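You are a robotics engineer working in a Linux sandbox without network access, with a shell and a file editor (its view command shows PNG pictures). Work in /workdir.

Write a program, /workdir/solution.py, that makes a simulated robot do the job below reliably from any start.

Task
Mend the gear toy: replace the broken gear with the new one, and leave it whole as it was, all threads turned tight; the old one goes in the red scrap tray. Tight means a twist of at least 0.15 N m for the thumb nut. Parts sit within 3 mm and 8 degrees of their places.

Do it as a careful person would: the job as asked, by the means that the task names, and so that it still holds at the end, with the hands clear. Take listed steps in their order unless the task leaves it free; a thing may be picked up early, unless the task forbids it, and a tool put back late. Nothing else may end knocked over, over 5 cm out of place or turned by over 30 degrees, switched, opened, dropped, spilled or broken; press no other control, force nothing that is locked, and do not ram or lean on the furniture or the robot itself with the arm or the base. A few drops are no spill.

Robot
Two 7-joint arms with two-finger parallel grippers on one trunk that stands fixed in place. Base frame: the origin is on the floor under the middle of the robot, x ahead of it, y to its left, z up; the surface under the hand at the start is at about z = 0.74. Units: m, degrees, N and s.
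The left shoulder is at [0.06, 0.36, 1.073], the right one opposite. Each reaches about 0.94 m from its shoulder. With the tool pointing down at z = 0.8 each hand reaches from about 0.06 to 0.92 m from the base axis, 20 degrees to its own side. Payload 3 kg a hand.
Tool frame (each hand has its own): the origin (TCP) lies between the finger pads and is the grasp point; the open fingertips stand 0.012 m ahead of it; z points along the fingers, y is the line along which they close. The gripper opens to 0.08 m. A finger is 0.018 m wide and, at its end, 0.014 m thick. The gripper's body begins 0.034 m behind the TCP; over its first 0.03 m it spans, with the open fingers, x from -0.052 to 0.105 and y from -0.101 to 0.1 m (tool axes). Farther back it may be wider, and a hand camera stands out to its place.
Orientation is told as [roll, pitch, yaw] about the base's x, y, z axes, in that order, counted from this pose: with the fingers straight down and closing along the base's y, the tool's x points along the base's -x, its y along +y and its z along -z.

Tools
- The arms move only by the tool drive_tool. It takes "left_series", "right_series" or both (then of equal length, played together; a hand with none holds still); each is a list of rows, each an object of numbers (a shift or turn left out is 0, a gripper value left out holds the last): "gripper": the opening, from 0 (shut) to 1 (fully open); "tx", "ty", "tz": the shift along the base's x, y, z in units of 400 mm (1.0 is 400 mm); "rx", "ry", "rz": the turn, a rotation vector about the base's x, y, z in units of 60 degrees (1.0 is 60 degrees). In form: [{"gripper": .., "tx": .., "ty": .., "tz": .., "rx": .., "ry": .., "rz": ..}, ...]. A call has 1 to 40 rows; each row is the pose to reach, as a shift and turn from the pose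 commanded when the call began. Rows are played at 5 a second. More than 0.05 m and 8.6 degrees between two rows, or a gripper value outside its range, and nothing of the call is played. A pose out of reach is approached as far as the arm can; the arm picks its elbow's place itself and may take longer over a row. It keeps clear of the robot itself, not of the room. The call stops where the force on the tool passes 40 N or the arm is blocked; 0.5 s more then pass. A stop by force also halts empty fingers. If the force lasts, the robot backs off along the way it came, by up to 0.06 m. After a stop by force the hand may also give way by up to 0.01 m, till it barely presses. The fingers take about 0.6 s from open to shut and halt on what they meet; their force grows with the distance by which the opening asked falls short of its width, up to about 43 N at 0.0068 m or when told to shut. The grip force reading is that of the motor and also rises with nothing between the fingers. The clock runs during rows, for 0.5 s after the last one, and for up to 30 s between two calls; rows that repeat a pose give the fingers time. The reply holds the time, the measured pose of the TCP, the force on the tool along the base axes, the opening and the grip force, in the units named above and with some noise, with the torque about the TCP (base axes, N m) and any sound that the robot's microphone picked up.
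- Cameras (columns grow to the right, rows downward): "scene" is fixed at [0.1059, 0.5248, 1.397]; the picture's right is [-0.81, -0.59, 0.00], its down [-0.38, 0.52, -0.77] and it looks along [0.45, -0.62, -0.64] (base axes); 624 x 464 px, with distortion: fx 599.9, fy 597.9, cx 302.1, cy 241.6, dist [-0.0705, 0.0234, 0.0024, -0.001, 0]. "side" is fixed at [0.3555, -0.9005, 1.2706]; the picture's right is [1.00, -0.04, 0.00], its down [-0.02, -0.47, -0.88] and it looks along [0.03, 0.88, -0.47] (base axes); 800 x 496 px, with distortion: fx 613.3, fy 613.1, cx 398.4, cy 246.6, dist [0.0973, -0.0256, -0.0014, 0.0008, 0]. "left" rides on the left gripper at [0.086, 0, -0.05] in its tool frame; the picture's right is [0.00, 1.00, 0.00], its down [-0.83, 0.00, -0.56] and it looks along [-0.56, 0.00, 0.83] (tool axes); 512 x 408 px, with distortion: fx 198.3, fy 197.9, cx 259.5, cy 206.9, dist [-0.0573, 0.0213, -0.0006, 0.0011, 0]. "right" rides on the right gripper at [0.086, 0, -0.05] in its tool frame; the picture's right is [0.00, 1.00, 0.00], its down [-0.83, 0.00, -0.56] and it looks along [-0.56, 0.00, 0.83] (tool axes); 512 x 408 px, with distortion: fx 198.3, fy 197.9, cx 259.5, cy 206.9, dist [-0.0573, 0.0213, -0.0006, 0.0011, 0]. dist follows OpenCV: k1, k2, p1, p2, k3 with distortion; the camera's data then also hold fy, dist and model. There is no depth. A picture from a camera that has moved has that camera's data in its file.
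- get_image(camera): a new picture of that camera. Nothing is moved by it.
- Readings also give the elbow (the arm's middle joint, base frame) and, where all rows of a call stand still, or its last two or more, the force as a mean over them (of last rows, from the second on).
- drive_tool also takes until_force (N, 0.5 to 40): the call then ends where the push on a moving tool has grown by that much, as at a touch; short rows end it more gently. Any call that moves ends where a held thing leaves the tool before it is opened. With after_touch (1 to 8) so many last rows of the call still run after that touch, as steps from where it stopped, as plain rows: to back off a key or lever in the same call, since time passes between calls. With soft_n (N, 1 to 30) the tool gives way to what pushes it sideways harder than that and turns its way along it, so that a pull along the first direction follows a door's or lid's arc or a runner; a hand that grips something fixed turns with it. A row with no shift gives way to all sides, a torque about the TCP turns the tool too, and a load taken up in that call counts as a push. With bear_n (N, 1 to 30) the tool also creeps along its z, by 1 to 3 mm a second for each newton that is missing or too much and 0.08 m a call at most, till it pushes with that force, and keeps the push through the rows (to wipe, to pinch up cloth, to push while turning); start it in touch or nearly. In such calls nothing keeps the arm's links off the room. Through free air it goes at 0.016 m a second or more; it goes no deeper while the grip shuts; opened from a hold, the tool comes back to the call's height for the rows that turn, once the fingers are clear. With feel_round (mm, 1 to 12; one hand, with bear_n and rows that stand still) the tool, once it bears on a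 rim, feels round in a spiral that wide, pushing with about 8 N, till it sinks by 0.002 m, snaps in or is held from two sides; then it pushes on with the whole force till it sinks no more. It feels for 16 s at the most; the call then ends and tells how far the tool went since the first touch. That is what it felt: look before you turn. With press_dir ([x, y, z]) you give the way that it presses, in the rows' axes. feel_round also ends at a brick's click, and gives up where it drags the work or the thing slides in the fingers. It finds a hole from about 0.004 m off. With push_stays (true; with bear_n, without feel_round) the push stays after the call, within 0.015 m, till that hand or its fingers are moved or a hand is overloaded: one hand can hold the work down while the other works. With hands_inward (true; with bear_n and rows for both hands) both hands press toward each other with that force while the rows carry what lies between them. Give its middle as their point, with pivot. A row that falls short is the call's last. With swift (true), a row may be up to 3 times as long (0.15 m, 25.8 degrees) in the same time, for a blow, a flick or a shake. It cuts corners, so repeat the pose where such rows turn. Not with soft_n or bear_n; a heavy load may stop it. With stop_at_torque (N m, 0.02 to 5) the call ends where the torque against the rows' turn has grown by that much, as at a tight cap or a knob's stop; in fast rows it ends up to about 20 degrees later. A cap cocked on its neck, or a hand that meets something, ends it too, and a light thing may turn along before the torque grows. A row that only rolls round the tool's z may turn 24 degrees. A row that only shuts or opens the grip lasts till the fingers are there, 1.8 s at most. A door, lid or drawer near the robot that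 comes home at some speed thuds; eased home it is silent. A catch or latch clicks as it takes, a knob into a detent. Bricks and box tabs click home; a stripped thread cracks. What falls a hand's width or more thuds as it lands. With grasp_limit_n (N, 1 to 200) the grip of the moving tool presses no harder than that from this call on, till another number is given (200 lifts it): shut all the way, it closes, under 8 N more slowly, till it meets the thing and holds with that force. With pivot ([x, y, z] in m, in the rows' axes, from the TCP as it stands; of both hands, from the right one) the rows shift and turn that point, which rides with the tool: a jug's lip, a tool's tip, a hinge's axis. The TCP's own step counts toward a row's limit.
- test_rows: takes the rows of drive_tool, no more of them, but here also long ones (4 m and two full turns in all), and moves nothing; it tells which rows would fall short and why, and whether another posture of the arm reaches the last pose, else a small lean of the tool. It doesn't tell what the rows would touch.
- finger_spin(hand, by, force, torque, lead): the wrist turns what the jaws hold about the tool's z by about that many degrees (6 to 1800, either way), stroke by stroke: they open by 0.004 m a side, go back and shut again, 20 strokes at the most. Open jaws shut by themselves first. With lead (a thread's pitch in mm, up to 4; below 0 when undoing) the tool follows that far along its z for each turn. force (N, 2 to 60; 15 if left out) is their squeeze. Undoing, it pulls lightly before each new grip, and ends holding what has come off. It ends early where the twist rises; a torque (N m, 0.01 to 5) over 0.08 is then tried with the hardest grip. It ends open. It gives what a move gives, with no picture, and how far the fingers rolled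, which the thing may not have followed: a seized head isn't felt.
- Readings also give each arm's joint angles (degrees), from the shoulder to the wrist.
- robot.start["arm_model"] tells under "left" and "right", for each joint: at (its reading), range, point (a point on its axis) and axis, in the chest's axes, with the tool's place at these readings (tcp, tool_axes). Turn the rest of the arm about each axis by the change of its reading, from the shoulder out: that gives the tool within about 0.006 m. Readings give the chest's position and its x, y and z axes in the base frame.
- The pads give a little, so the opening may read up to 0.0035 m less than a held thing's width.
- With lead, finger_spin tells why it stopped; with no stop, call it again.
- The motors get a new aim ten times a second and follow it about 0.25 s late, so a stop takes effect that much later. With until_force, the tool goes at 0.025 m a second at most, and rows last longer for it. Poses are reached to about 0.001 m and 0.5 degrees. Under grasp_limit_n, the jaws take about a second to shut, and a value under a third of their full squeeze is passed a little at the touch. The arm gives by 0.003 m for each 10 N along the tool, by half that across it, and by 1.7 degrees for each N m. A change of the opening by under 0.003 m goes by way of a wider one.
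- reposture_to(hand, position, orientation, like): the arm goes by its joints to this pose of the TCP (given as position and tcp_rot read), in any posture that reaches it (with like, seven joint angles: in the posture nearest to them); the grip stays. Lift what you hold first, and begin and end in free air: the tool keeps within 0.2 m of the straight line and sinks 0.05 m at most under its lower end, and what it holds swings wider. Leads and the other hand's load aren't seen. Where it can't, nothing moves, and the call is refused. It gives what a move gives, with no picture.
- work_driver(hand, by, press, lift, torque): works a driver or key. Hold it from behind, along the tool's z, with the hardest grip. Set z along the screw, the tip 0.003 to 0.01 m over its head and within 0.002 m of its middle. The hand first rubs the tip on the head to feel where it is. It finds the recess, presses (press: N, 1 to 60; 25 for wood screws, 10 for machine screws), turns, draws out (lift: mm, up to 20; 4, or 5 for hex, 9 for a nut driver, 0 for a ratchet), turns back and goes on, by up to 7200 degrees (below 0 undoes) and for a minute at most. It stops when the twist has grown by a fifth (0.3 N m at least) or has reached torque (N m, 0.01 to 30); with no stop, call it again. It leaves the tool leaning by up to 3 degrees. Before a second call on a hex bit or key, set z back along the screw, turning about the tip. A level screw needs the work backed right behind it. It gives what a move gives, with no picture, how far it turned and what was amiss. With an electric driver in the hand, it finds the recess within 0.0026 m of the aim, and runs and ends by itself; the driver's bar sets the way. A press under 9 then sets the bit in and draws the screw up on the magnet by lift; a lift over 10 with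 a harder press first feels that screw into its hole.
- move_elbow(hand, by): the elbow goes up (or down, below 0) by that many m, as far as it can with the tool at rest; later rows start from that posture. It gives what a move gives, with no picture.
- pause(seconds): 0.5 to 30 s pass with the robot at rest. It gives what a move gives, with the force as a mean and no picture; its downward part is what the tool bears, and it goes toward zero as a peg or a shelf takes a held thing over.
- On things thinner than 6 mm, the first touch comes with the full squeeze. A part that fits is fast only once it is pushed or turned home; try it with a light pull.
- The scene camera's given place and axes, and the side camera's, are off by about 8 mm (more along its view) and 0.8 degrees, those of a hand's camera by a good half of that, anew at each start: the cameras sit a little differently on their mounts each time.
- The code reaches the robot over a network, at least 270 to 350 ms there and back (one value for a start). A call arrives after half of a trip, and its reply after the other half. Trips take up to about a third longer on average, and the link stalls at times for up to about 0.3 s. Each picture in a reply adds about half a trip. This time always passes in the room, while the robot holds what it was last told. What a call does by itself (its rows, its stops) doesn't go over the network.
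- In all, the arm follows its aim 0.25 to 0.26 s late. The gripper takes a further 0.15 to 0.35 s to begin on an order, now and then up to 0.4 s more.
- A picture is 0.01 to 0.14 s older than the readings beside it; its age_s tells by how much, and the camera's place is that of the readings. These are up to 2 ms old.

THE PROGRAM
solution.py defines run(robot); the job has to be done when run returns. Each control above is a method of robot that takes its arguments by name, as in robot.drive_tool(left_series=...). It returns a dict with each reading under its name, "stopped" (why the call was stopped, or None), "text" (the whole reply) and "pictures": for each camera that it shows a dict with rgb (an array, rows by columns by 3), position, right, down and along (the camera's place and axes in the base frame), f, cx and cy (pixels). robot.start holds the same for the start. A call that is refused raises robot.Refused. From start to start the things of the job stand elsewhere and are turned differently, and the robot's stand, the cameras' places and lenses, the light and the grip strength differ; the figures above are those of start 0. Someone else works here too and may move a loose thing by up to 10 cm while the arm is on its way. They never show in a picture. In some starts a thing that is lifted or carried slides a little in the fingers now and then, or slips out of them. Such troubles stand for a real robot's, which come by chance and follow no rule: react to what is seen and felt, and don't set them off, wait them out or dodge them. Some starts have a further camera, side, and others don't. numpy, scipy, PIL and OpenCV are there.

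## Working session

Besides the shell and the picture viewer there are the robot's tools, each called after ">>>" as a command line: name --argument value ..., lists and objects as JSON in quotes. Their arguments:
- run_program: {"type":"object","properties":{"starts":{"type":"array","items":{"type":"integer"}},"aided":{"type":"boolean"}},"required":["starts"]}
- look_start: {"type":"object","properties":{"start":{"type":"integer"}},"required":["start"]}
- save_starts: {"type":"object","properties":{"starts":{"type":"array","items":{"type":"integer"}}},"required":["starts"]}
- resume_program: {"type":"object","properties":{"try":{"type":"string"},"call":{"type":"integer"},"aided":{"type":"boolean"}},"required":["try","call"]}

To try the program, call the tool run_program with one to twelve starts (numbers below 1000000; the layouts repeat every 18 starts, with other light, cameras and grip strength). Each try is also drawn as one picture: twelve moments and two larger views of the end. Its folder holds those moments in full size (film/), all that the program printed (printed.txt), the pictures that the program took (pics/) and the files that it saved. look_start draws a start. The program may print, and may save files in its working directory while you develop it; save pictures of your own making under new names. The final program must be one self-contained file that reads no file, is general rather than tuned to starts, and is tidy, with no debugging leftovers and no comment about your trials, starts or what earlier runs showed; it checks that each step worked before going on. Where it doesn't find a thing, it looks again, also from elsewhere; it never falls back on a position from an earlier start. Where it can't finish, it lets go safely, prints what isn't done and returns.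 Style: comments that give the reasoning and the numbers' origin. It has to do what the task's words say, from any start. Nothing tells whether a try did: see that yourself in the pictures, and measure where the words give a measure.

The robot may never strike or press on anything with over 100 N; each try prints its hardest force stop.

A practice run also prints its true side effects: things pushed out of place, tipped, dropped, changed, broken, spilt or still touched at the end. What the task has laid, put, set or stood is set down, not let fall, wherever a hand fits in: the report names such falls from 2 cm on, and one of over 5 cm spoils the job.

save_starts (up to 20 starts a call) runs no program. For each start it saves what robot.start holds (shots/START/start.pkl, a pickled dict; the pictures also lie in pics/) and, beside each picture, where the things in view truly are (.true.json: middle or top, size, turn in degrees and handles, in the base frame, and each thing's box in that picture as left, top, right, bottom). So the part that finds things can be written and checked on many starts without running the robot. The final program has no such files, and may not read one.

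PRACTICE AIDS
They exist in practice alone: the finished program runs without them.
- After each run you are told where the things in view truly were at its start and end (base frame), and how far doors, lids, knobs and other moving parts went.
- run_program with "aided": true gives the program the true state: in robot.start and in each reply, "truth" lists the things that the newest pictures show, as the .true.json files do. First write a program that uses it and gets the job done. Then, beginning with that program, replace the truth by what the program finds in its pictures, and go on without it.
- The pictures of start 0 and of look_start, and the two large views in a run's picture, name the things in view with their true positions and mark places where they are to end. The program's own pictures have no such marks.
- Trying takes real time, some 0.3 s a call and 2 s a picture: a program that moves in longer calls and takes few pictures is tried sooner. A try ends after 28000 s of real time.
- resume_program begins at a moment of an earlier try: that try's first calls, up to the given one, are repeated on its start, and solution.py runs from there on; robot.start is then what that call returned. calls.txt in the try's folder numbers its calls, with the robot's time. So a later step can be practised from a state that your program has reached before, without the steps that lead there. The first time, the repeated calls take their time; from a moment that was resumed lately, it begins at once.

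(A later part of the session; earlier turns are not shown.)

```bash
cd /workdir; cat dev/src/p6_bench.py
```

```text
# ---------------------------------------------------------------------------
# The work bench: keeping track of the things, and handling any one of them.
# ---------------------------------------------------------------------------

# With this share of its outline on clear edges a thing counts as seen, and as surely seen.
SEEN, SURE = 0.25, 0.5
HOVER = 0.045  # from this far behind its grip, a thing shows whole in front of the fingers
CARRY_FORCE = 25  # N; some fifty times the weight of any part
# The crank's handle may tip it over, by 43 degrees. It can be fitted from there by fingers that
# lean 18 degrees less; this is their pose in the frame of the standing crank.
TIPPED_GRIP = shift(0.016, 0, 0.025) @ turn(y=43 - 18) @ FINGERS_DOWN


def cheapest(choices):
    """Of tuples that begin with a cost, the one with the least."""
    return min(choices, key=lambda choice: choice[0], default=(np.inf,))


def likeliest(choices):
    """Of tuples that begin with a score, the one with the highest."""
    return max(choices, key=lambda choice: choice[0])


class Bench:
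    def __init__(self, robot):
        readings = dict(robot.start)
        self.hands = [Hand(robot, side, readings) for side in ("left", "right")]
        self.table = None
        self.toy = Thing("toy", BASE, 360)
        self.tray = Thing("scrap tray", TRAY, 180)
        # The seats' headings are first guesses; they are measured on the toy.
        self.flower = Part("flower wheel", FLOWER, 72, level((0.042, 0, 0.048), 15), 11, 39.5)
        self.crank = Part("crank", CRANK, 360, level((-0.042, 0, 0.048), 15), 11, 19.5, False)
        self.crank.lean_limit = 18 + 5
        self.nuts = [Part("thumb nut", NUT, 0, shift(x, 0, 0.045), 11, 15.5)
                     for x in (-0.084, 0.084)]
        self.cover = Part("cover", COVER, 180, shift(z=0.041), 18, 13.5, False)
        self.old_gear, self.new_gear = (
            Part(name, big_gear(colour), 22.5, shift(z=0.019), 14, 20.5)
            for name, colour in (("broken gear", "cream"), ("new gear", "orange")))
        self.small_gears = [Part(name, small_gear(colour), 30, level((x, 0, 0.019), 15))
                            for name, colour, x in (("crank gear", "red", -0.042),
                                                    ("flower gear", "blue", 0.042))]
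        self.parts = [*self.small_gears, self.old_gear, self.cover, *self.nuts,
                      self.crank, self.flower]
        for part in self.parts:
            part.carrier, part.local = self.toy, part.seat
        self.parts.append(self.new_gear)
        self.lost = []  # things that have to be looked for before the work goes on

    def things(self, but=None):
        """All whose place is known, but for one thing and what rides on it."""
        return [thing for thing in [self.toy, self.tray, *self.parts]
                if thing.local is not None and but not in (thing, thing.carrier or thing)
                and (thing.carrier is not self.toy or self.toy.local is not None)]

    def held_by(self, hand):
        return next((part for part in self.parts if part.carrier is hand), None)

    def other(self, hand):
        return self.hands[hand is self.hands[0]]

    def nearest_hand(self, point):
        """The hand that has a point most nearly in the middle of its reach; a free one first."""
        return min(self.hands,
                   key=lambda hand: abs(hand.polar(point)[0] - 0.5) + bool(self.held_by(hand)))

    # Looking

    def looks(self, thing):
        """A thing's shape, with the parts on it that help to place it and those that hide it."""
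        marks = [*self.nuts, self.crank, self.flower]
        if self.cover.carrier is not self.toy:
            marks += self.small_gears
        shape = thing.shape_at(np.eye(4) if thing.local is None else thing.pose)
        for part in self.parts:
            if part.carrier is thing:
                shape += moved(part.shape, part.local, part in marks)
        for part in self.parts:
            if isinstance(part.carrier, Hand) and part is not thing and thing.local is not None:
                shape += moved(part.shape, inverse(thing.pose) @ part.pose, False)
        return shape

    def in_the_way(self, thing=None):
        """The solids of the other things; for a part, which may lie on them, only those like it."""
        mistaken = [None] + [colour for colour, _ in thing.shape] if thing in self.parts else None
        return [solid for other in self.things(but=thing)
                for colour, solids in moved(other.shape, other.pose)
                if not mistaken or colour in mistaken for solid in solids]

    def sightings(self, views, thing, area, height=MAT):
        """Where in an area a level thing may stand, as (share of outline, pose, colour match)."""
        shape = self.looks(thing)
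        found = []
        for match, guess in likely_poses(views, shape, height, thing.period or 10, area,
                                         self.in_the_way(thing)):
            if thing.local is not None:
                # Of the headings that look alike, the one nearest to the last is taken.
                change = heading(guess) - heading(thing.pose)
                period = 180 if thing is self.toy else thing.period or 1
                guess = spun(guess, wrap(change, period) - change)
            if match > 0.12:
                share, pose = likeliest(settle([view], shape, guess, thing.sliding)
                                        for view in views)
                found.append((share, pose if share >= SEEN else guess, match))
        return found

    def measure(self, view, thing):
        """Correct a thing's pose by a picture from nearby; tells whether it was seen."""
        if tilt(thing.pose) > 1:
            return self.refine(view, thing, (2, 2, 2, 0, 0, 0))
        fits = [settle([view], self.looks(thing), thing.pose, thing.sliding)]
        if fits[0][0] < SURE or apart(fits[0][1], thing.pose) > 4 * MM:
            fits += self.sightings([view], thing, cells_near(thing.pose, 0.11), thing.pose[2, 3])
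        # One side of a thing may pass for another, so a place far off has to fit clearly better.
        share, pose = max(fits, key=lambda found: found[0] + 0.2 * (
            found[0] >= SEEN and apart(found[1], thing.pose) < 4 * MM))[:2]
        # A part that fits poorly and isn't where it should be has probably tipped over.
        doubtful = thing in self.parts and apart(pose, thing.pose) > 5 * MM
        if share < (SURE if doubtful else SEEN):
            return False
        thing.put(pose, thing.carrier)
        return True

    def refine(self, view, thing, spread):
        """Correct by a picture the pose of a thing that can only have moved a little."""
        share, pose = settle([view], self.looks(thing), thing.pose, spread)
        if share >= SEEN:
            thing.put(pose, thing.carrier)
        return share >= SEEN

    def views_round(self, point):
        """Pictures of a point from three sides, as far as there is room for the hand."""
        hand, obstacles = self.nearest_hand(point), self.obstacles()
        radius, direction = hand.polar(point)
        views = []
        for wrist in np.array([115, 0, -115]) * (np.sign(hand.wrist(hand.pose)) or 1):
            poses = [tool_pose(stand, hand.yaw_at(stand, wrist)) for stand in
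                     (hand.point_at(radius + off, direction, MAT + 0.115)
                      for off in (0, -0.03, 0.03, -0.06, 0.06, -0.1, 0.1))]
            cost, pose = cheapest((self.awkwardness(hand, pose, 0.08, obstacles) + 0.5 * k, pose)
                                  for k, pose in enumerate(poses))
            if cost < 9:
                self.travel(hand, pose, 0.08)
                views.append(hand.look())
        return views

    def lie_of(self, views, part, near):
        """How a part lies near a pose, any way up, as (share of outline, pose)."""
        # A part that fits nearly as well standing as tipped is taken to stand.
        fits = [(0, near)]
        for height in (MAT, TABLE):
            for _, guess, _ in self.sightings(views, part, cells_near(near, 0.06), height):
                share, pose = settle(views, part.shape, guess, part.sliding)
                fits.append((1.15 * share, pose))
        guesses = tumbled_poses(views, part.shape, part.period, place(near), self.in_the_way(part))
        for guess in guesses + [likeliest(fits)[1]]:
            share, pose = settle(views, part.shape_at(guess), guess, part.tumbling)
            if carried(pose, part.skin)[:, 2].min() > TABLE - 3 * MM:
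                fits.append((share, pose))
        return likeliest(fits)

    def examine(self, part, near):
        """Look closely for a part near a pose; tells whether it was found."""
        views = self.views_round(place(near))
        share, pose = self.lie_of(views, part, near) if len(views) > 1 else (0, near)
        if share < SEEN:
            return False
        # A part belongs to the toy if it is in its seat, and a nut as long as it is on its stud.
        x, y, z = np.abs(place(inverse(self.toy.pose @ part.seat) @ pose))
        if max(x, y, z - part.entry * (part in self.nuts)) < 3 * MM and tilt(pose) < 10:
            part.carrier, part.local = self.toy, part.seat
        else:
            part.put(pose)
        return True

    def overview(self, hand, point):
        """A picture from high up, leaning so that the camera looks nearly straight down."""
        point = hand.within_reach((*point[:2], 1.02))
        self.travel(hand, tool_pose(point, 0, -15), None if self.held_by(hand) else 0.08)
        return hand.look()

    def overviews(self):
        """Pictures of all the table in reach; a picture spans 0.8 m across and 0.6 m ahead."""
        for x, left, right in ((0.42, 0.16, -0.32), (0.54, 0.05, -0.45), (0.4, 0.35, -0.15)):
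            yield [self.overview(hand, (x, y)) for hand, y in zip(self.hands, (left, right))]

    def recognise(self, views, thing):
        """Look for a thing all over the table, the likeliest place first; tells if it was found."""
        def promise(sighting):
            share, pose, match = sighting
            return share + match - (0 if thing.local is None else 2 * apart(pose, thing.pose))

        area = self.table.area if self.table else np.ones(CELLS.shape[:2], bool)
        tried = []
        for share, pose, match in sorted(self.sightings(views, thing, area), key=promise)[::-1]:
            if thing not in self.parts:
                if share + match > 0.5:
                    thing.put(pose)
                    return True
            elif all(apart(pose, other) > 0.04 for other in tried):
                if self.examine(thing, pose):
                    return True
                tried.append(pose)
        return False

    def find(self, thing):
        """Look from above where a thing was last, and then everywhere."""
        if thing.local is not None:
            last = place(thing.pose)
            if self.recognise([self.overview(self.nearest_hand(last), last)], thing):
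                return
        if not any(self.recognise(views, thing) for views in self.overviews()):
            raise Trouble(f"the {thing.name} is nowhere to be seen")

    def survey(self):
        """Find the toy, set the cameras right on it, and then find the mat and the other things."""
        views = next((views for views in self.overviews() if self.recognise(views, self.toy)), None)
        if not views:
            raise Trouble("the toy is nowhere to be seen")
        closer = [view for hand, overview in zip(self.hands[::-1], views[::-1])
                  for view in self.calibrate(hand, overview)]
        for thing in (self.tray, self.new_gear):
            self.table = Table(views + closer, self.toy.pose, self.in_the_way())
            if not self.recognise(views, thing):
                self.find(thing)
        self.table = Table(views + closer, self.toy.pose, self.in_the_way())

    def calibrate(self, hand, overview):
        """Find how the hand's camera sits, from pictures of the toy at three turns of the wrist.

        The overview's other place tells a turn of the camera from one of the toy.
        """
        views = []
        for wrist, along, height in ((0, 0, 0.19), (-115, -0.04, 0.15), (115, 0.04, 0.14)):
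            point = hand.within_reach(carried(self.toy.pose, (along, 0, height)))
            self.travel(hand, tool_pose(point, hand.yaw_at(point, wrist)), 0.08)
            views.append(hand.look())
        hand.cast = np.median([view.cast for view in views], axis=0)
        for view in views + [overview]:
            view.balance(hand.cast)
        pose, _ = fit(views, self.looks(self.toy), self.toy.pose,
                      reaches=(20, 14, 10, 7, 5, 4, 3), calibrate=True)
        for part in (self.crank, self.flower):
            turned, _ = fit(views, part.shape, pose @ part.seat, (0, 0, 0, 0, 0, 30))
            part.local = part.seat = inverse(pose) @ turned
        shape = self.looks(self.toy)
        if min(fit([view], shape, pose, (0.1, 0.1, 0, 0, 0, 0), (2,))[1] for view in views) < SEEN:
            raise Missing(self.toy)
        overview.mount = views[0].mount
        earlier, share = fit([overview], shape, pose)
        unmoved = share >= SEEN and apart(earlier, pose) < 0.008
        pose, _ = fit(views + [overview] * unmoved, shape, pose, reaches=(5, 3, 2, 2),
                      calibrate=True)
        hand.mount = views[0].mount
        self.toy.put(pose)
        return views

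    def dropped(self, hand):
        """The part that has fallen out of a hand's fingers, if one has."""
        part = self.held_by(hand)
        if not part or hand.width > part.width / 2:
            return None
        part.put(level((*place(part.pose)[:2], MAT), heading(part.pose)))
        return part

    def check_hold(self, hand, view):
        """Make sure that the hand still has its part, and see how it sits in the fingers."""
        part = self.held_by(hand)
        if self.dropped(hand):
            raise Missing(part)
        # Between flat pads a part can only slide along them and swing about the closing line.
        # The cover's ends are too far off to tell how it has slid lengthwise.
        spread = (0 if part is self.cover else 1, 0.3, 1, 0.3, 2, 2)
        shape = moved(part.shape, part.local)
        share, tool = settle([view], shape, view.tool, spread)
        if share < SURE:
            slid = likeliest(settle([view], shape, view.tool @ shift(z=slide) @ turn(y=swing),
                                    spread)
                             for slide in (-0.004, 0.004, 0.008) for swing in (-12, 0, 12))
            share, tool = slid if slid[0] > share + 0.2 else (share, tool)
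        if share >= SEEN:
            part.local = inverse(view.tool) @ tool @ part.local

    # Getting about

    def obstacles(self, but=None, more=()):
        points = [carried(thing.pose, thing.skin) for thing in self.things(but)
                  if not isinstance(thing.carrier, Hand)]
        around_mat = self.table.others if self.table else np.zeros((0, 3))
        return cKDTree(np.vstack([around_mat, *points, *more]))

    def make_room(self, hand, goal):
        """Swing the other arm outwards if the way of the hand or its wrist leads near it."""
        other = self.other(hand)
        way = np.vstack([np.linspace(place(backed(hand.pose, back)), place(backed(goal, back)), 8)
                         for back in (0, Hand.HUB)])[:, :2]
        if np.linalg.norm(way - place(other.pose)[:2], axis=1).min() > 0.36:
            return
        # Each hand sweeps 0.15 m round its TCP; the rest is for the forearms.
        for direction in other.sign * np.arange(-30, 56, 5):
            point = other.point_at(0.42, direction, max(other.pose[2, 3], 0.93))
            if np.linalg.norm(way - point[:2], axis=1).min() > 0.42 and (
                    other.sign * (point[1] - goal[1, 3]) > 0.25):
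                break
        wrist = np.clip(other.wrist(other.pose), -Hand.WRIST_ROOM, Hand.WRIST_ROOM)
        other.follow(other.route(tool_pose(point, other.yaw_at(point, wrist)), point[2], 1))

    def travel(self, hand, goal, opening=None, beside=False):
        """Take the lowest way to a pose that leaves 15 mm of room all round; with a part, slowly.

        With beside, the other hand stays, and this one turns before it sets out.
        """
        if not beside:
            self.make_room(hand, goal)
        points = hand_skin(round(max(hand.width, opening or 0) / MM))
        part = self.held_by(hand)
        if part:
            points = np.vstack([points, carried(part.local, part.skin)])
        obstacles = self.obstacles()
        lowest = max(hand.pose[2, 3], goal[2, 3])
        ways = []
        for height, turn_at in itertools.product(np.arange(lowest, max(lowest, 0.93) + MM, 0.012),
                                                 (0,) if beside else (0.5, 0, 1)):
            poses = sum(hand.route(goal, height, turn_at, fineness=3)[1:-1], [])
            swept = np.vstack([carried(pose, points) for pose in poses] or [[0, 0, 1]])
            room = min(clearance(obstacles, swept, 0.015), swept[:, 2].min() - MAT)
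            beyond = any(np.isinf(hand.strain(pose)) for pose in poses[::3])
            ways.append((room - 0.01 * beyond, height, turn_at))
            if ways[-1][0] == 0.015:
                break
        _, height, turn_at = likeliest(ways)
        hand.follow(hand.route(goal, height, turn_at, 0.025 if part else Hand.STEP), opening)

    def come_to(self, hand, thing, pose, opening=None):
        """Bring a hand to a pose in a thing's frame, and see from there that the thing has stayed."""
        for _ in range(3):
            goal = thing.pose @ pose
            if np.isinf(hand.strain(goal)):
                raise Trouble(f"the {thing.name} is out of the {hand.side} hand's reach")
            self.travel(hand, goal, opening)
            view = hand.look()
            if self.held_by(hand):
                self.check_hold(hand, view)
            if not self.measure(view, thing):
                break
            if apart(goal, thing.pose @ pose) < 0.012:
                return view
            if thing in self.parts:
                raise Trouble(f"the {thing.name} has been moved")  # it may need another grip
        raise Missing(thing)

    # Choosing grips and places

    def awkwardness(self, hand, pose, opening, obstacles):
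        """How hard a pose is to come to and how tight; infinite if it can't be taken."""
        strain = max(hand.strain(pose), hand.strain(backed(pose, HOVER)))
        if np.isinf(strain):
            return strain
        points = carried(pose, hand_skin(round(opening / MM)))
        room, below = clearance(obstacles, points, 0.02), self.table.below(points)
        if below > 3 * MM:
            return np.inf
        clash = max(0.004 - room, 2 * (below - MM), 0)
        return strain + ((0.02 - room) / 0.006) ** 2 + (clash / MM) ** 2

    def effort(self, hand, start, goal):
        """A small cost for the way between two poses, to choose among equals."""
        return apart(start, goal) + abs(hand.wrist(start) - hand.wrist(goal)) / 600

    def best_grip(self, part, targets=()):
        """The hand, and its pose in the part's frame, that best suit the part and a target."""
        obstacles = self.obstacles(but=part)
        choices = []
        for (grip, width), hand in itertools.product(part.grips(), self.hands):
            start = part.pose @ grip
            cost = (self.awkwardness(hand, start, width + SLACK, obstacles)
                    + self.effort(hand, hand.pose, start))
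            if cost > cheapest(choices)[0]:
                continue
            cost += abs(tool_lean(grip)) / 20 + ((grip[2, 3] - part.grip) / 0.004) ** 2
            # A grip that doesn't suit the target means setting the part down once more.
            again = 15 * bool(targets) + tilt(part.stance(grip)) / 2
            if targets and part.held_upright(grip):
                again = min(again, self.best_target(hand, part, grip, targets, obstacles)[0])
            choices.append((cost + again, hand, grip, width))
        if np.isinf(cheapest(choices)[0]):
            raise Trouble(f"no hand can take the {part.name}")
        _, hand, grip, part.width = cheapest(choices)
        return hand, grip

    def best_target(self, hand, part, grip, targets, obstacles):
        """Of poses that are all right for a part, the easiest with this grip, with its cost.

        The camera sees most of the toy when it looks along it.
        """
        return cheapest((self.awkwardness(hand, target @ grip, part.opening, obstacles)
                         + (inverse(self.toy.pose) @ target @ grip)[0, 1] ** 2
                         + self.effort(hand, part.pose @ grip, target @ grip), target)
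                        for target in targets)

    def parking(self, hand, part, grip, keep_clear=()):
        """The nearest pose on the mat with room to set a part down and take it up again."""
        obstacles = self.obstacles(but=part, more=keep_clear)
        room = self.table.room(obstacles.data[obstacles.data[:, 2] < MAT + 0.07])
        spots = CELLS[::5, ::5][room[::5, ::5] > 0.015]
        outline = part.skin[np.unique(np.round(part.skin[:, :2] / 0.006), axis=0,
                                      return_index=True)[1]]
        stance = part.stance(grip)
        regrip = part.grip_pose(min(part.grip_turns, key=lambda yaw: abs(wrap(yaw - tool_yaw(grip)))))
        options = []
        for angle in range(-180, 180, 15):
            yaw = tool_yaw(part.pose @ grip) - tool_yaw(grip) + angle
            gaps = room[cells_of(spots[:, None] + carried(turn(z=yaw), outline)[:, :2])].min(1)
            costs = (10 * np.linalg.norm(spots - place(part.pose)[:2], axis=1) + abs(angle) / 200
                     + (np.maximum(0.035 - gaps, 0) / 0.008) ** 2
                     + (np.maximum(self.table.front + 0.1 - spots[:, 0], 0) / 0.05) ** 2)
            if part is self.crank:
                # Turned as it sits on the toy, it can be put back with the grip that took it off.
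                costs += abs(wrap(yaw - heading(self.toy.pose @ part.seat))) / 25
            options += [(cost, yaw, *spot) for cost, spot in zip(costs[gaps > 0.008],
                                                                 spots[gaps > 0.008])]
        best = np.inf, None
        for cost, yaw, x, y in sorted(options):
            if cost > best[0]:
                break
            pose = level((x, y, MAT), yaw)
            cost += self.effort(hand, part.pose @ grip, pose @ stance @ grip)
            if part is self.crank:
                cost += min(self.awkwardness(either, pose @ TIPPED_GRIP, part.opening, obstacles)
                            for either in self.hands)
            for tool in (pose @ stance @ grip, pose @ regrip):
                if cost + hand.strain(tool) >= best[0]:
                    break
                cost += self.awkwardness(hand, tool, part.opening, obstacles)
            else:
                best = cheapest([best, (cost, pose @ stance)])
        return best

    # Handling

    def take(self, hand, part, force=CARRY_FORCE, grip=FINGERS_DOWN):
        """Shut the fingers on a part, which they centre; gives its pose in the tool frame."""
        hand.shut(force)
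        if abs(hand.width - part.width) > 0.0045:
            hand.open(part.opening)
            hand.back_off(HOVER)
            raise Missing(part)
        local = inverse(hand.pose) @ part.pose
        return shift(y=-(local @ grip)[1, 3]) @ local

    def reach_for(self, hand, part, grip, force=CARRY_FORCE):
        """Go to a part, look at it, or at the toy that it sits in, and grip it."""
        seen = self.toy if part.carrier is self.toy else part
        self.come_to(hand, seen, inverse(seen.pose) @ part.pose @ backed(grip, HOVER), part.opening)
        hand.approach(part.pose @ grip)
        return self.take(hand, part, force, grip)

    def lift(self, hand, part, grip):
        """Take a loose part and lift it straight off; if it drags the toy along, put it back."""
        local = self.reach_for(hand, part, grip)
        start, before = hand.pose, (part.carrier, part.local)
        part.carrier, part.local = hand, local
        # A part that only rubs on its shafts comes on, as the hand gives way at each stop.
        for _ in range(4):
            if not hand.glide(raised(start, part.entry + 0.006), 0.005, until_force=3):
                return
        hand.glide(start, 0.005, until_force=8)
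        part.carrier, part.local = before
        raise Trouble(f"the {part.name} didn't come up")

    def pick_up(self, part, targets=()):
        """Get a loose part into a hand, if possible one that can take it to one of the targets."""
        if not isinstance(part.carrier, Hand):
            hand, grip = self.best_grip(part, targets)
            self.lift(hand, part, grip)
        return part.carrier

    def pick_up_for(self, part, targets):
        """Get a part upright into a hand; gives the hand and the target that it can reach best."""
        for _ in range(3):
            hand = self.pick_up(part, targets)
            grip = inverse(part.local)
            cost, target = self.best_target(hand, part, grip, targets, self.obstacles())
            if np.isfinite(cost) and part.held_upright(grip):
                return hand, target
            self.park(part)
        raise Trouble(f"no grip takes the {part.name} where it has to go")

    def set_down(self, hand, part, pose, carrier=None):
        """Lower a part from over a pose until it stands, let go, and see that it stays upright."""
        goal = pose @ inverse(part.local)
        hand.glide(raised(goal, 0.005), 0.005, until_force=3)
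        touched = hand.push_down(0.02, 2)
        if not touched or hand.pose[2, 3] > goal[2, 3] + 0.008:
            hand.rise(0.03)
            self.table.rule_out(pose)
            raise Trouble(f"the {part.name} found no footing")
        floor = carried(pose, part.skin)[:, 2].min() if tilt(pose) > 1 else pose[2, 3]
        yaw = tool_yaw(hand.pose) - tool_yaw(inverse(part.local))
        part.put(level((*place(part.pose)[:2], floor), yaw), carrier)
        hand.open(part.opening)
        hand.back_off(HOVER)
        if not self.measure(hand.look(), part):
            raise Missing(part)

    def park(self, part, keep_clear=()):
        """Stand a loose part on the mat, unless it already lies out of the way."""
        if part.carrier is None:
            obstacles = self.obstacles(but=part, more=keep_clear)
            if clearance(obstacles, carried(part.pose, part.skin), 0.02) > 0.008:
                return
        hand = self.pick_up(part)
        cost, pose = self.parking(hand, part, inverse(part.local), keep_clear)
        if np.isinf(cost):
            raise self.no_room(part)
        self.travel(hand, raised(pose @ inverse(part.local), 0.02))
        self.check_hold(hand, hand.look())
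        self.set_down(hand, part, pose)

    def no_room(self, part):
        """Map the mat anew, as a shadow or a glare may have passed for a thing on it."""
        self.table = Table(sum(self.overviews(), []), self.toy.pose, self.in_the_way())
        return Trouble(f"there was no room for the {part.name}")

    def clear_hands(self):
        """Let go of whatever is fixed to the toy, lift both hands off, and note what has fallen."""
        for hand in self.hands:
            if self.held_by(hand):
                hand.drive([row()] * 4)  # empty fingers take this long to shut
                self.lost += filter(None, [self.dropped(hand)])
            elif hand.squeezing:
                hand.open(hand.width + 0.008)
            if hand.pose[2, 3] < MAT + 0.12:
                hand.rise(MAT + 0.13 - hand.pose[2, 3])

    def withdraw(self):
        """Lift both hands well above everything on the mat."""
        for hand in self.hands:
            hand.rise(max(0.98 - hand.pose[2, 3], 0), Hand.STEP)

    def unwind(self):
        """Give the arms their first posture back if one of them has got into a bad one."""
        if any(hand.wound_up for hand in self.hands):
            self.withdraw()
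            for hand in sorted(self.hands, key=lambda hand: hand.wound_up):
                hand.go_home()
```

```bash
cd /workdir; cat dev/src/p4_hand.py dev/src/p5_room.py
```

```text
# ---------------------------------------------------------------------------
# Moving one hand.
# ---------------------------------------------------------------------------

class Trouble(Exception):
    """A step didn't work; the message says why."""


class Missing(Trouble):
    """A thing isn't where it was thought to be."""

    def __init__(self, thing):
        super().__init__(f"the {thing.name} isn't where it was")
        self.thing = thing


def row(step=(0, 0, 0), swing=(0, 0, 0), opening=None):
    """One row of drive_tool, in its units of 0.4 m, 60 degrees and the full 0.08 m opening."""
    values = dict(zip(("tx", "ty", "tz", "rx", "ry", "rz"),
                      np.r_[np.divide(step, 0.4), np.divide(swing, 60)].tolist()))
    return values if opening is None else dict(values, gripper=min(opening / 0.08, 1.0))


class Hand:
    STEP, SWING, ROLL = 0.042, 8.0, 23.5  # a little under what a row may shift, turn and roll
    HUB = 0.207  # from the TCP back to where the wrist's axes meet
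    WRIST_MIDDLE, WRIST_ROOM = -45, 141  # the last joint, kept 23 degrees off both its ends

    def __init__(self, robot, side, readings):
        self.robot, self.side, self.readings = robot, side, readings
        self.sign = 1 if side == "left" else -1
        self.shoulder = np.array([0.06, 0.36 * self.sign])
        # How the camera sits and its colour cast; both are measured at the start of the job.
        self.mount, self.cast = inverse(self.pose) @ camera_of(robot.start["pictures"][side]), None
        self.squeezing = False
        self.failed = []  # poses that the hand couldn't get to
        self.stuck = False

    def read(self, name):
        return self.readings[f"{self.side}_{name}"]

    @property
    def pose(self):
        pose = shift(*self.read("position"))
        pose[:3, :3] = Rotation.from_euler("xyz", self.read("tcp_rot"), degrees=True).as_matrix()
        return pose @ FINGERS_DOWN

    @property
    def width(self):
        return self.read("grip_width")

    @property
    def wound_up(self):
        """Picking its own posture, the arm may drift to its first joint's stop at 164 degrees."""
        return self.stuck or abs(self.read("joint angles")[0]) > 110

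    def look(self):
        picture = self.robot.get_image(camera=self.side)["pictures"][self.side]
        return View(picture, place(self.pose), self.mount, self.width, self.cast)

    def polar(self, point):
        """A point's distance and direction from the shoulder, seen from above."""
        x, y = np.asarray(point)[:2] - self.shoulder
        return float(np.hypot(x, y)), float(np.degrees(np.arctan2(y, x)))

    def point_at(self, radius, direction, height):
        angle = np.radians(direction)
        return np.r_[self.shoulder + radius * np.array([np.cos(angle), np.sin(angle)]), height]

    def within_reach(self, point):
        radius, direction = self.polar(point)
        return self.point_at(np.clip(radius, 0.35, 0.72), direction, point[2])

    def wrist(self, pose):
        """The last joint's angle off its middle, with the elbow above the line to the hand."""
        return wrap(self.sign * (tool_yaw(pose) - self.polar(place(pose))[1]) - self.WRIST_MIDDLE)

    def yaw_at(self, point, wrist):
        return self.polar(point)[1] + self.sign * (wrist + self.WRIST_MIDDLE)

    def strain(self, pose):
        """From 0 for an easy pose to infinity for one that the arm can't take.

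        The arm is taken to stand in the vertical plane through its shoulder and its wrist.
        The lengths of its links and the stop of its sixth joint are those of its arm_model.
        """
        hub = place(backed(pose, self.HUB))
        radius, direction = self.polar(hub)
        across = np.linalg.norm(hub[:2] - self.shoulder * [1, -1])  # to the other arm's root
        outwards, sideways, down = (turn(z=-direction) @ pose)[:3, 2] * [1, 1, -1]
        lean = np.arctan2(outwards, down)
        ahead, up = radius - 0.088 * np.cos(lean), hub[2] - 0.088 * np.sin(lean) - 1.073
        span = np.hypot(ahead, up)
        if not 0.218 < span < 0.705 or abs(self.wrist(pose)) > self.WRIST_ROOM + 1 or across < 0.28:
            return np.inf
        droop = np.arccos((0.393 ** 2 + span ** 2 - 0.327 ** 2) / (2 * 0.393 * span))
        sixth = 77.8 + np.degrees(np.arctan2(up, ahead) - droop - lean)
        if sixth < -30:
            return np.inf
        return ((max(0.3 - span, 0) / 0.05) ** 2 + (max(span - 0.54, 0) / 0.12) ** 2
                + (max(-10 - sixth, 0) / 12) ** 2 + (sideways / 0.5) ** 4
                + (max(0.42 - across, 0) / 0.06) ** 2
                + 30 * sum(alike(pose, failed, 0.06, 10) for failed in self.failed))

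    def drive(self, rows, **options):
        """Play rows; gives why they were stopped, or None."""
        try:
            reply = self.robot.drive_tool(**{f"{self.side}_series": rows}, **options)
        except self.robot.Refused as refusal:
            raise Trouble(f"the {self.side} arm refused a move: {refusal}") from refusal
        self.readings.update(reply)
        if "gripper" in rows[0]:
            self.squeezing = "grasp_limit_n" in options
        if "left the tool" in (reply["stopped"] or ""):
            raise Trouble(f"something slipped out of the {self.side} hand")
        return reply["stopped"]

    def route(self, goal, height, turn_at, step=STEP, fineness=1):
        """Legs of poses: up to a height, round the shoulder to over the goal and down to it.

        The hand turns on the spot, at the share turn_at of the way, and never through the
        wrist's stop. It stands upright for a long turn, as a plain roll may be three times as fast.
        """
        def state(pose):
            lean = inverse(level(place(pose), tool_yaw(pose))) @ pose @ FINGERS_DOWN
            return np.r_[self.polar(place(pose)), pose[2, 3], self.wrist(pose),
                         turn_between(np.eye(4), lean)]

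        def pose_of(values):
            point = self.point_at(*values[:3])
            return level(point, self.yaw_at(point, values[3])) @ turn(*values[4:]) @ FINGERS_DOWN

        first, last = state(self.pose), state(goal)
        spot = np.r_[first[:2] + turn_at * (last[:2] - first[:2]), height]
        lean = last[4:] * (abs(last[3] - first[3]) < 50)
        if np.linalg.norm(first[4:]) < 1:
            lean = first[4:]
        corners = [first, np.r_[first[:2], height, first[3:]], np.r_[spot, first[3], lean],
                   np.r_[spot, last[3], lean], np.r_[spot, last[3:]],
                   np.r_[last[:2], height, last[3:]], last]
        legs = []
        for start, end in zip(corners, corners[1:]):
            change = np.abs(end - start)
            length = np.linalg.norm([change[0], np.radians(change[1]) * max(start[0], end[0]),
                                     change[2]])
            count = max(length / step, (change[1] + np.linalg.norm(change[4:])) / self.SWING,
                        change[3] / (self.ROLL if np.linalg.norm(start[4:]) < 1 else self.SWING))
            steps = int(np.ceil(count * fineness - 1e-6))
            legs.append([pose_of(start + (end - start) * (k + 1) / steps) for k in range(steps)])
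        return legs

    def follow(self, legs, opening=None):
        """Go along a route, with a still row after each long leg, as the arm cuts corners."""
        poses = [pose for leg in legs for pose in leg + leg[1:][-1:]]
        start, rows = self.pose, []
        for pose, following in zip(poses, poses[1:] + [None]):
            rows.append(row(place(pose) - place(start), turn_between(start, pose), opening))
            # A rotation vector flips at half a turn, so a call ends before that.
            if (following is None or len(rows) == 40
                    or np.linalg.norm(turn_between(start, following)) > 155):
                stopped = self.drive(rows)
                if stopped:
                    raise Trouble(f"the {self.side} hand was {stopped}")
                start, rows = pose, []
        if not alike(self.pose, start, 0.012, 6):
            self.failed.append(start)
            self.stuck = True
            raise Trouble(f"the {self.side} hand didn't get where it was sent")

    def go_home(self):
        """Go back by the joints to the pose and posture of the start, which is in free air."""
        position, orientation, like = (list(self.robot.start[f"{self.side}_{name}"])
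                                       for name in ("position", "tcp_rot", "joint angles"))
        self.stuck = False
        try:
            self.readings.update(self.robot.reposture_to(hand=self.side, position=position,
                                                         orientation=orientation, like=like))
        except self.robot.Refused as refusal:
            print(f"The {self.side} arm stays as it is: {refusal}")

    def glide(self, goal, step=STEP, **options):
        """Go straight to a pose nearby; gives why it was stopped, or None."""
        way, swing = place(goal) - place(self.pose), turn_between(self.pose, goal)
        count = int(max(np.linalg.norm(way) / step, np.linalg.norm(swing) / self.SWING)) + 1
        shares = [(k + 1) / count for k in range(count)] + [1]
        return self.drive([row(way * share, swing * share) for share in shares], **options)

    def rise(self, height, step=0.02, **options):
        return self.glide(raised(self.pose, height), step, **options)

    def approach(self, goal):
        """Come to a pose along the fingers.

        Friction leaves each move up to 1 mm off, so the last stretch is taken in short moves
        that each correct the one before.
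        """
        for distance in (0.008, 0.003, 0, 0):
            left = place(inverse(goal) @ self.pose)
            if np.linalg.norm(left) < 0.45 * MM:
                break
            if -left[2] > distance - 2 * MM or distance == 0:
                stopped = self.glide(backed(goal, distance), 0.005, until_force=6)
                if stopped and np.linalg.norm(place(self.pose) - place(goal)) < 1.5 * MM:
                    break  # fingertips that reach down to the mat may just touch it
                if stopped:
                    self.failed.append(goal)
                    self.back_off(0.03)
                    raise Trouble(f"the {self.side} hand met something on its way down")

    def back_off(self, distance):
        self.glide(backed(self.pose, distance), 0.02)

    def push_down(self, depth, force):
        """Go down slowly by this much at the most; tells whether the force was met."""
        return bool(self.rise(-depth, 0.002, until_force=force))

    def bear(self, rows, force, **options):
        """Play rows while pressing down with a force."""
        self.drive(rows, bear_n=force, press_dir=[0, 0, -1], **options)

    def circle(self, radius):
        """Press down lightly and slide out to a circle, once round it and back to the middle."""
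        self.bear([row(carried(turn(z=45 * k), (radius * min(k / 3, 1, (16 - k) / 3), 0, 0)))
                   for k in range(1, 17)], 5)

    def open(self, opening):
        self.drive([row(opening=opening)])

    def shut(self, force):
        self.drive([row(opening=0), row()], grasp_limit_n=force)


# ---------------------------------------------------------------------------
# What stands where, and how much room a hand has among it.
# ---------------------------------------------------------------------------

TABLE = 0.74  # from the task
MAT = TABLE + 9 * MM  # the repair mat's top, found by touch
PAD = 6 * MM  # the middles of the finger pads lie this far ahead of the TCP
SLACK = 16 * MM  # how much wider than a part the fingers open for it


def skin(solids, spacing):
    """Points about this far apart all over the solids."""
    points = []
    for solid in solids:
        for a, b, c in solid[ConvexHull(solid).simplices]:
            count = int(max(np.linalg.norm([b - a, c - b, a - c], axis=1)) / spacing) + 1
            i, j = np.tril_indices(count + 1)
            points.append(a + np.outer(i / count, b - a) + np.outer(j / count, c - b))
    points = np.vstack(points)
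    return points[np.unique(np.round(points / spacing), axis=0, return_index=True)[1]]


# The gripper's body as the task gives it, with 3 mm to spare, and the wrist above it.
BODY_SKIN = skin([block([-55, 108], [-101, 101], [-64, -31]), rod(55, -200, -64)], 9 * MM)


@functools.lru_cache(maxsize=None)
def hand_skin(opening_mm):
    return np.vstack([BODY_SKIN, skin(finger_solids(opening_mm * MM), 5 * MM)])


def clearance(obstacles, points, enough):
    """How near the points come to the obstacles, counted up to what is enough."""
    return float(min(obstacles.query(points, distance_upper_bound=enough)[0].min(), enough))


class Thing:
    """Something that lies by itself or rides on a carrier: the toy, the tray or a hand."""

    def __init__(self, name, shape, period):
        self.name, self.shape = name, shape
        self.period = period  # it looks the same when turned by this much; 0 if it is round
        # How far a fit may move it, in mm and degrees: on a level surface, and freely.
        self.sliding = (30, 30, 0, 0, 0, 30 if period else 0)
        self.tumbling = (30, 30, 30, 30, 30, 30 if period else 0)
        self.carrier, self.local = None, None
        self.skin = skin(solids_of(shape), 4 * MM)

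    @property
    def pose(self):
        return self.carrier.pose @ self.local if self.carrier else self.local

    def shape_at(self, pose):
        """Its shape with the layers in the order in which they hide each other from above."""
        return self.shape[::-1 if tilt(pose) > 100 else 1]

    def put(self, pose, carrier=None):
        self.carrier, self.local = carrier, inverse(carrier.pose) @ pose if carrier else pose


class Part(Thing):
    """A part of the toy.

    seat: its pose in the toy. entry: how far above that it first meets a shaft, stud or pin.
    grip: the TCP's height over its underside when it is held upright.
    """

    def __init__(self, name, shape, period, seat, entry=0, grip=30, round_grip=True):
        super().__init__(name, shape, period)
        self.seat, self.entry, self.grip = seat, entry * MM, grip * MM
        self.grip_turns = range(0, 360, 15 if round_grip else 180)
        self.lean_limit = 10  # degrees between its axis and the fingers that fit it
        self.width = np.ptp(self.between(self.grip_pose(0))[:, 1])  # in the grip last chosen

    @property
    def opening(self):
        return self.width + SLACK

    def grip_pose(self, yaw, lean=0):
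        """The tool's pose in the part's frame."""
        return tool_pose((0, 0, self.grip), yaw, lean)

    def held_upright(self, grip):
        """Whether a grip is near enough to an upright one to fit the part with it."""
        return abs(tool_lean(grip)) < self.lean_limit and apart(grip, np.eye(4)) < 0.005

    def between(self, grip):
        """The points of the part that shutting fingers would meet, in the tool frame."""
        points = carried(inverse(grip), self.skin)
        x, _, z = points.T
        return points[(np.abs(x) < 0.0105 + 0.3 * np.maximum(-z - 0.004, 0)) & (z < 0.0125)]

    def grips(self):
        """The ways to hold it, as the tool's pose in its frame and the width held.

        A part that lies tipped can also be held with the closing line level and square to its
        axis, wherever the pads meet it first, and then be swung upright about that line.
        """
        for grip in map(self.grip_pose, self.grip_turns):
            yield grip, np.ptp(self.between(grip)[:, 1])
        if tilt(self.pose) < 10:
            return
        yaw = np.degrees(np.arctan2(self.pose[2, 1], self.pose[2, 0]))
        for side, lean, height in itertools.product((-1, 1), range(-45, 26, 7),
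                                                    np.arange(0.004, self.skin[:, 2].max(), 0.002)):
            grip = backed(tool_pose((0, 0, height), yaw + 90 + 90 * side,
                                    lean + side * tilt(self.pose)), PAD)
            x, y, z = self.between(grip).T
            met = y[np.hypot(x, z - PAD) < 0.005]
            if len(met) and np.ptp(y) < min(np.ptp(met) + 0.002, 0.06) and z.min() > -0.03:
                yield grip @ shift(y=(y.min() + y.max()) / 2), np.ptp(y)

    def stance(self, grip):
        """Its pose on a floor at height 0, as nearly upright as the hand lets a grip set it."""
        lean = tool_lean(grip)
        for angle in np.arange(0, abs(lean) + 2, 2) * np.sign(lean):
            pose = turn(*angle * grip[:3, 1])
            pose = raised(pose, -carried(pose, self.skin)[:, 2].min() * bool(angle))
            if abs(lean - angle) < 60 and carried(pose @ grip, hand_skin(20))[:, 2].min() > -MM:
                break
        return pose


class Table:
    """The mat and the things round it that are no part of the job, as seen from above."""

    def __init__(self, views, toy, hidden):
        mat = from_above(views, "mat", MAT, hidden)
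        wood = from_above(views, "wood", TABLE, hidden)
        seen = np.isfinite(mat) & np.isfinite(wood)
        bare = cv2.morphologyEx(np.uint8(seen & (mat > 0.5)), cv2.MORPH_OPEN, np.ones((5, 5)))
        # The floor may have the same hue; the mat is the patch that surrounds the toy.
        labels = cv2.connectedComponents(bare, connectivity=4)[1]
        nearby = labels[(labels > 0) & cells_near(toy, 0.15)]
        if len(nearby) * CELL ** 2 < 0.005:
            raise Trouble("the repair mat isn't in sight")
        bare = np.uint8(labels == np.bincount(nearby).argmax())
        self.mat = cv2.fillConvexPoly(np.zeros_like(bare), cv2.convexHull(cv2.findNonZero(bare)), 1)
        self.front = CELLS[self.mat > 0, 0].min()  # what falls near it may roll off the table
        # Loose things are looked for on the mat and as far off it as they may be moved.
        off_mat = distances_to(self.mat)
        self.area = off_mat < 0.1
        self.heights = np.where(off_mat < 0.004, MAT, TABLE)
        # Parts are set down 10 mm or more from the mat's edge and from whatever else is on it.
        free = cv2.morphologyEx(bare | (self.mat & ~seen), cv2.MORPH_CLOSE, np.ones((5, 5)))
        self.free = distances_to(1 - free) > 0.01
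        # What hides the table beyond the mat may be as tall as the leaflet, 0.27 m.
        beyond = CELLS[..., 0] > CELLS[self.mat > 0, 0].mean()
        other = np.uint8(seen & beyond & (wood < 0.15) & (mat < 0.3) & (off_mat > 0.008))
        other = cv2.morphologyEx(other, cv2.MORPH_OPEN, np.ones((9, 9)))
        rim = (other > cv2.erode(other, np.ones((3, 3)))) & (off_mat < 0.2)
        self.others = np.array([(x, y, z) for x, y in CELLS[rim][::2]
                                for z in np.arange(TABLE, TABLE + 0.27, 0.008)]).reshape(-1, 3)

    def room(self, obstacles):
        """For each cell, how far it is from the obstacles; below 0 where the mat isn't free."""
        taken = np.zeros(CELLS.shape[:2], bool)
        taken[cells_of(obstacles)] = True
        return np.where(self.free, distances_to(taken), -1)

    def below(self, points):
        """How far the lowest of the points is below the mat or the table."""
        return float((self.heights[cells_of(points)] - points[:, 2]).max())

    def rule_out(self, pose):
        self.free &= ~cells_near(pose, 0.02)
```

View /workdir/runs/048_start207/film.png

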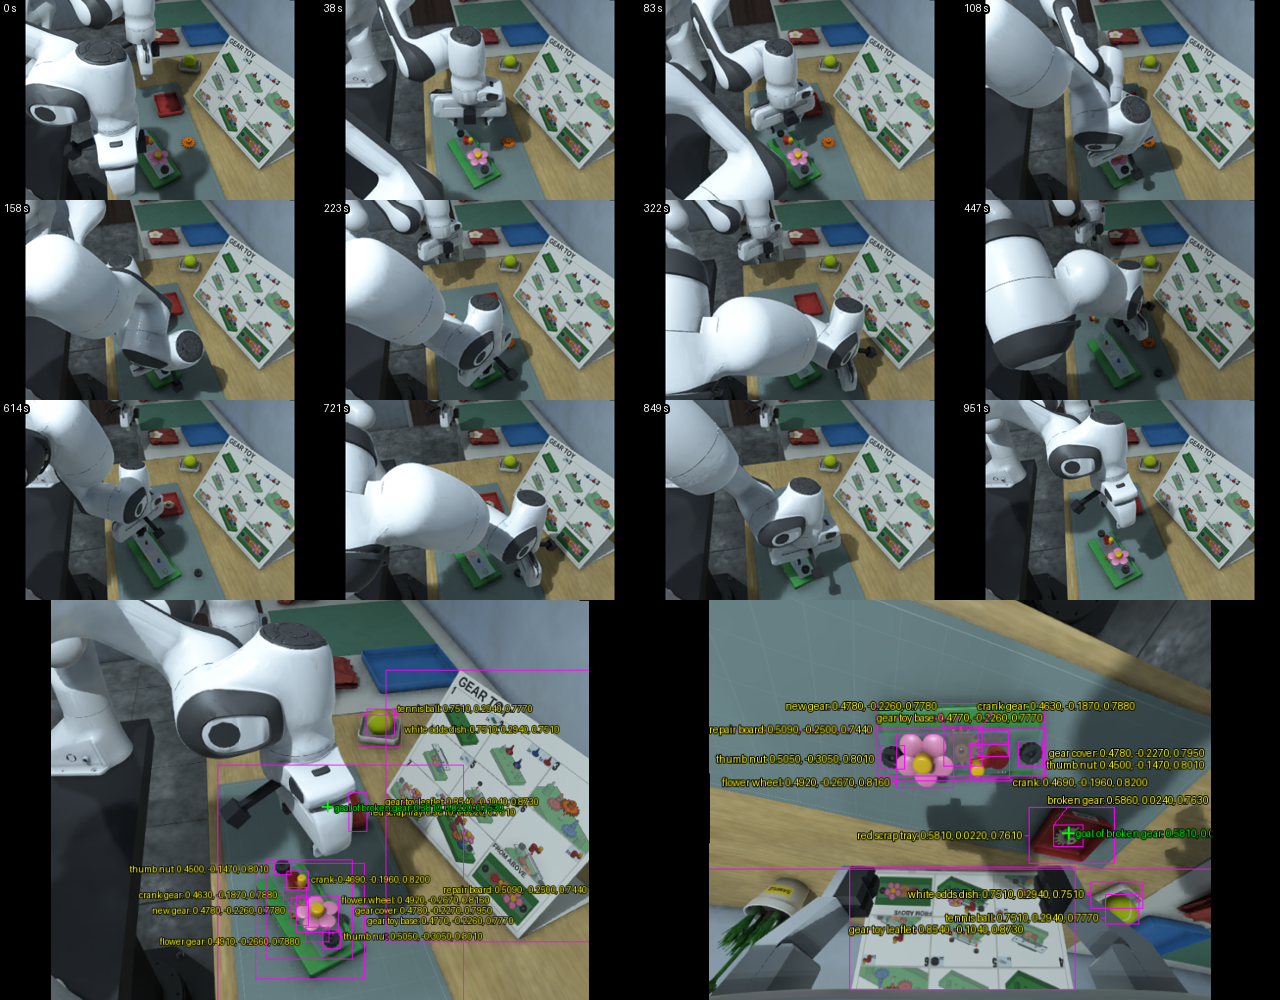

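```bash
cd /workdir; ls runs/048_start207/pics | tail -12; sed -n '/^#391/,/^#396/p' runs/048_start207/log.txt | cut -c1-260; grep -n "^39[0-6]\|^ *39[0-6]" runs/048_start207/calls.txt | cut -c1-300; grep -c "snap" runs/048_start*/log.txt runs/046_start*/log.txt runs/045_start*/log.txt
```

```text
436_left.json
436_left.png
451_left.json
451_left.png
454_right.json
454_right.png
462_right.json
462_right.png
476_right.json
476_right.png
478_right.json
478_right.png
#391 887s l x14 [0.4654, -0.1879, 0.8318] [-0.4, -2.4, -50.8] w 0.0208 F [-1.9, 2.8, 2.6] Tz -0.02 j [21, 48, 37, 96, 24, 124] {'until_force': 18} ["stopped in row 7 (left hand): the force on the tool changed by as much as was asked; the commanded pose now lie
#392 889s l x7 [0.4644, -0.1873, 0.8368] [-0.3, -1.7, -50.8] w 0.0208 F [-1.0, -0.3, 0.6] Tz -0.01 j [21, 47, 38, 96, 24, 124] {'until_force': 2} 
#393 893s l x14 [0.4654, -0.1879, 0.8306] [-0.2, -2.1, -50.8] w 0.0206 F [0.3, 0.0, 3.9] Tz 0.01 j [22, 48, 37, 96, 24, 124] {'until_force': 25} ["stopped in row 11 (left hand): the force on the tool changed by as much as was asked; the commanded pose now lies
#394 894s l x7 [0.4652, -0.187, 0.8316] [-0.2, -2.1, -50.8] w 0.0206 F [-0.4, 0.3, 1.3] Tz 0.03 j [22, 48, 37, 96, 24, 124] {'until_force': 2} ["stopped in row 4 (left hand): the force on the tool changed by as much as was asked; the commanded pose now lies on
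#395 896s l x7 [0.4651, -0.1876, 0.8306] [-0.1, -2.0, -50.8] w 0.0206 F [-0.2, 0.2, 1.7] Tz -0.02 j [22, 48, 37, 96, 24, 124] {'until_force': 8} ["stopped in row 4 (left hand): the force on the tool changed by as much as was asked; the commanded pose now lies 
#396 898s l x1 [0.4651, -0.1877, 0.8306] [-0.1, -2.0, -50.8] w 0.0373 F [-0.24, 0.24, 0.06] Tz 0.01 j [22, 48, 37, 96, 24, 124]  
390:390 884.7 s drive_tool
391:391 887.1 s drive_tool
392:392 889.4 s drive_tool
393:393 892.6 s drive_tool
394:394 894.2 s drive_tool
395:395 896.0 s drive_tool
396:396 897.5 s drive_tool
runs/048_start115/log.txt:2
runs/048_start119/log.txt:2
runs/048_start201/log.txt:2
runs/048_start203/log.txt:2
runs/048_start204/log.txt:0
runs/048_start207/log.txt:1
runs/048_start209/log.txt:2
runs/048_start211/log.txt:2
runs/048_start213/log.txt:2
runs/048_start215/log.txt:2
runs/046_start108/log.txt:2
runs/046_start109/log.txt:2
runs/046_start112/log.txt:2
runs/046_start114/log.txt:2
runs/046_start115/log.txt:0
runs/046_start118/log.txt:2
runs/046_start119/log.txt:0
runs/046_start120/log.txt:2
runs/046_start122/log.txt:2
runs/046_start123/log.txt:2
runs/046_start124/log.txt:2
runs/046_start125/log.txt:2
runs/045_start36/log.txt:2
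runs/045_start39/log.txt:2
runs/045_start40/log.txt:2
runs/045_start42/log.txt:2
runs/045_start43/log.txt:2
runs/045_start44/log.txt:2
runs/045_start47/log.txt:2
runs/045_start48/log.txt:2
runs/045_start49/log.txt:2
runs/045_start50/log.txt:2
runs/045_start51/log.txt:2
runs/045_start53/log.txt:2
```

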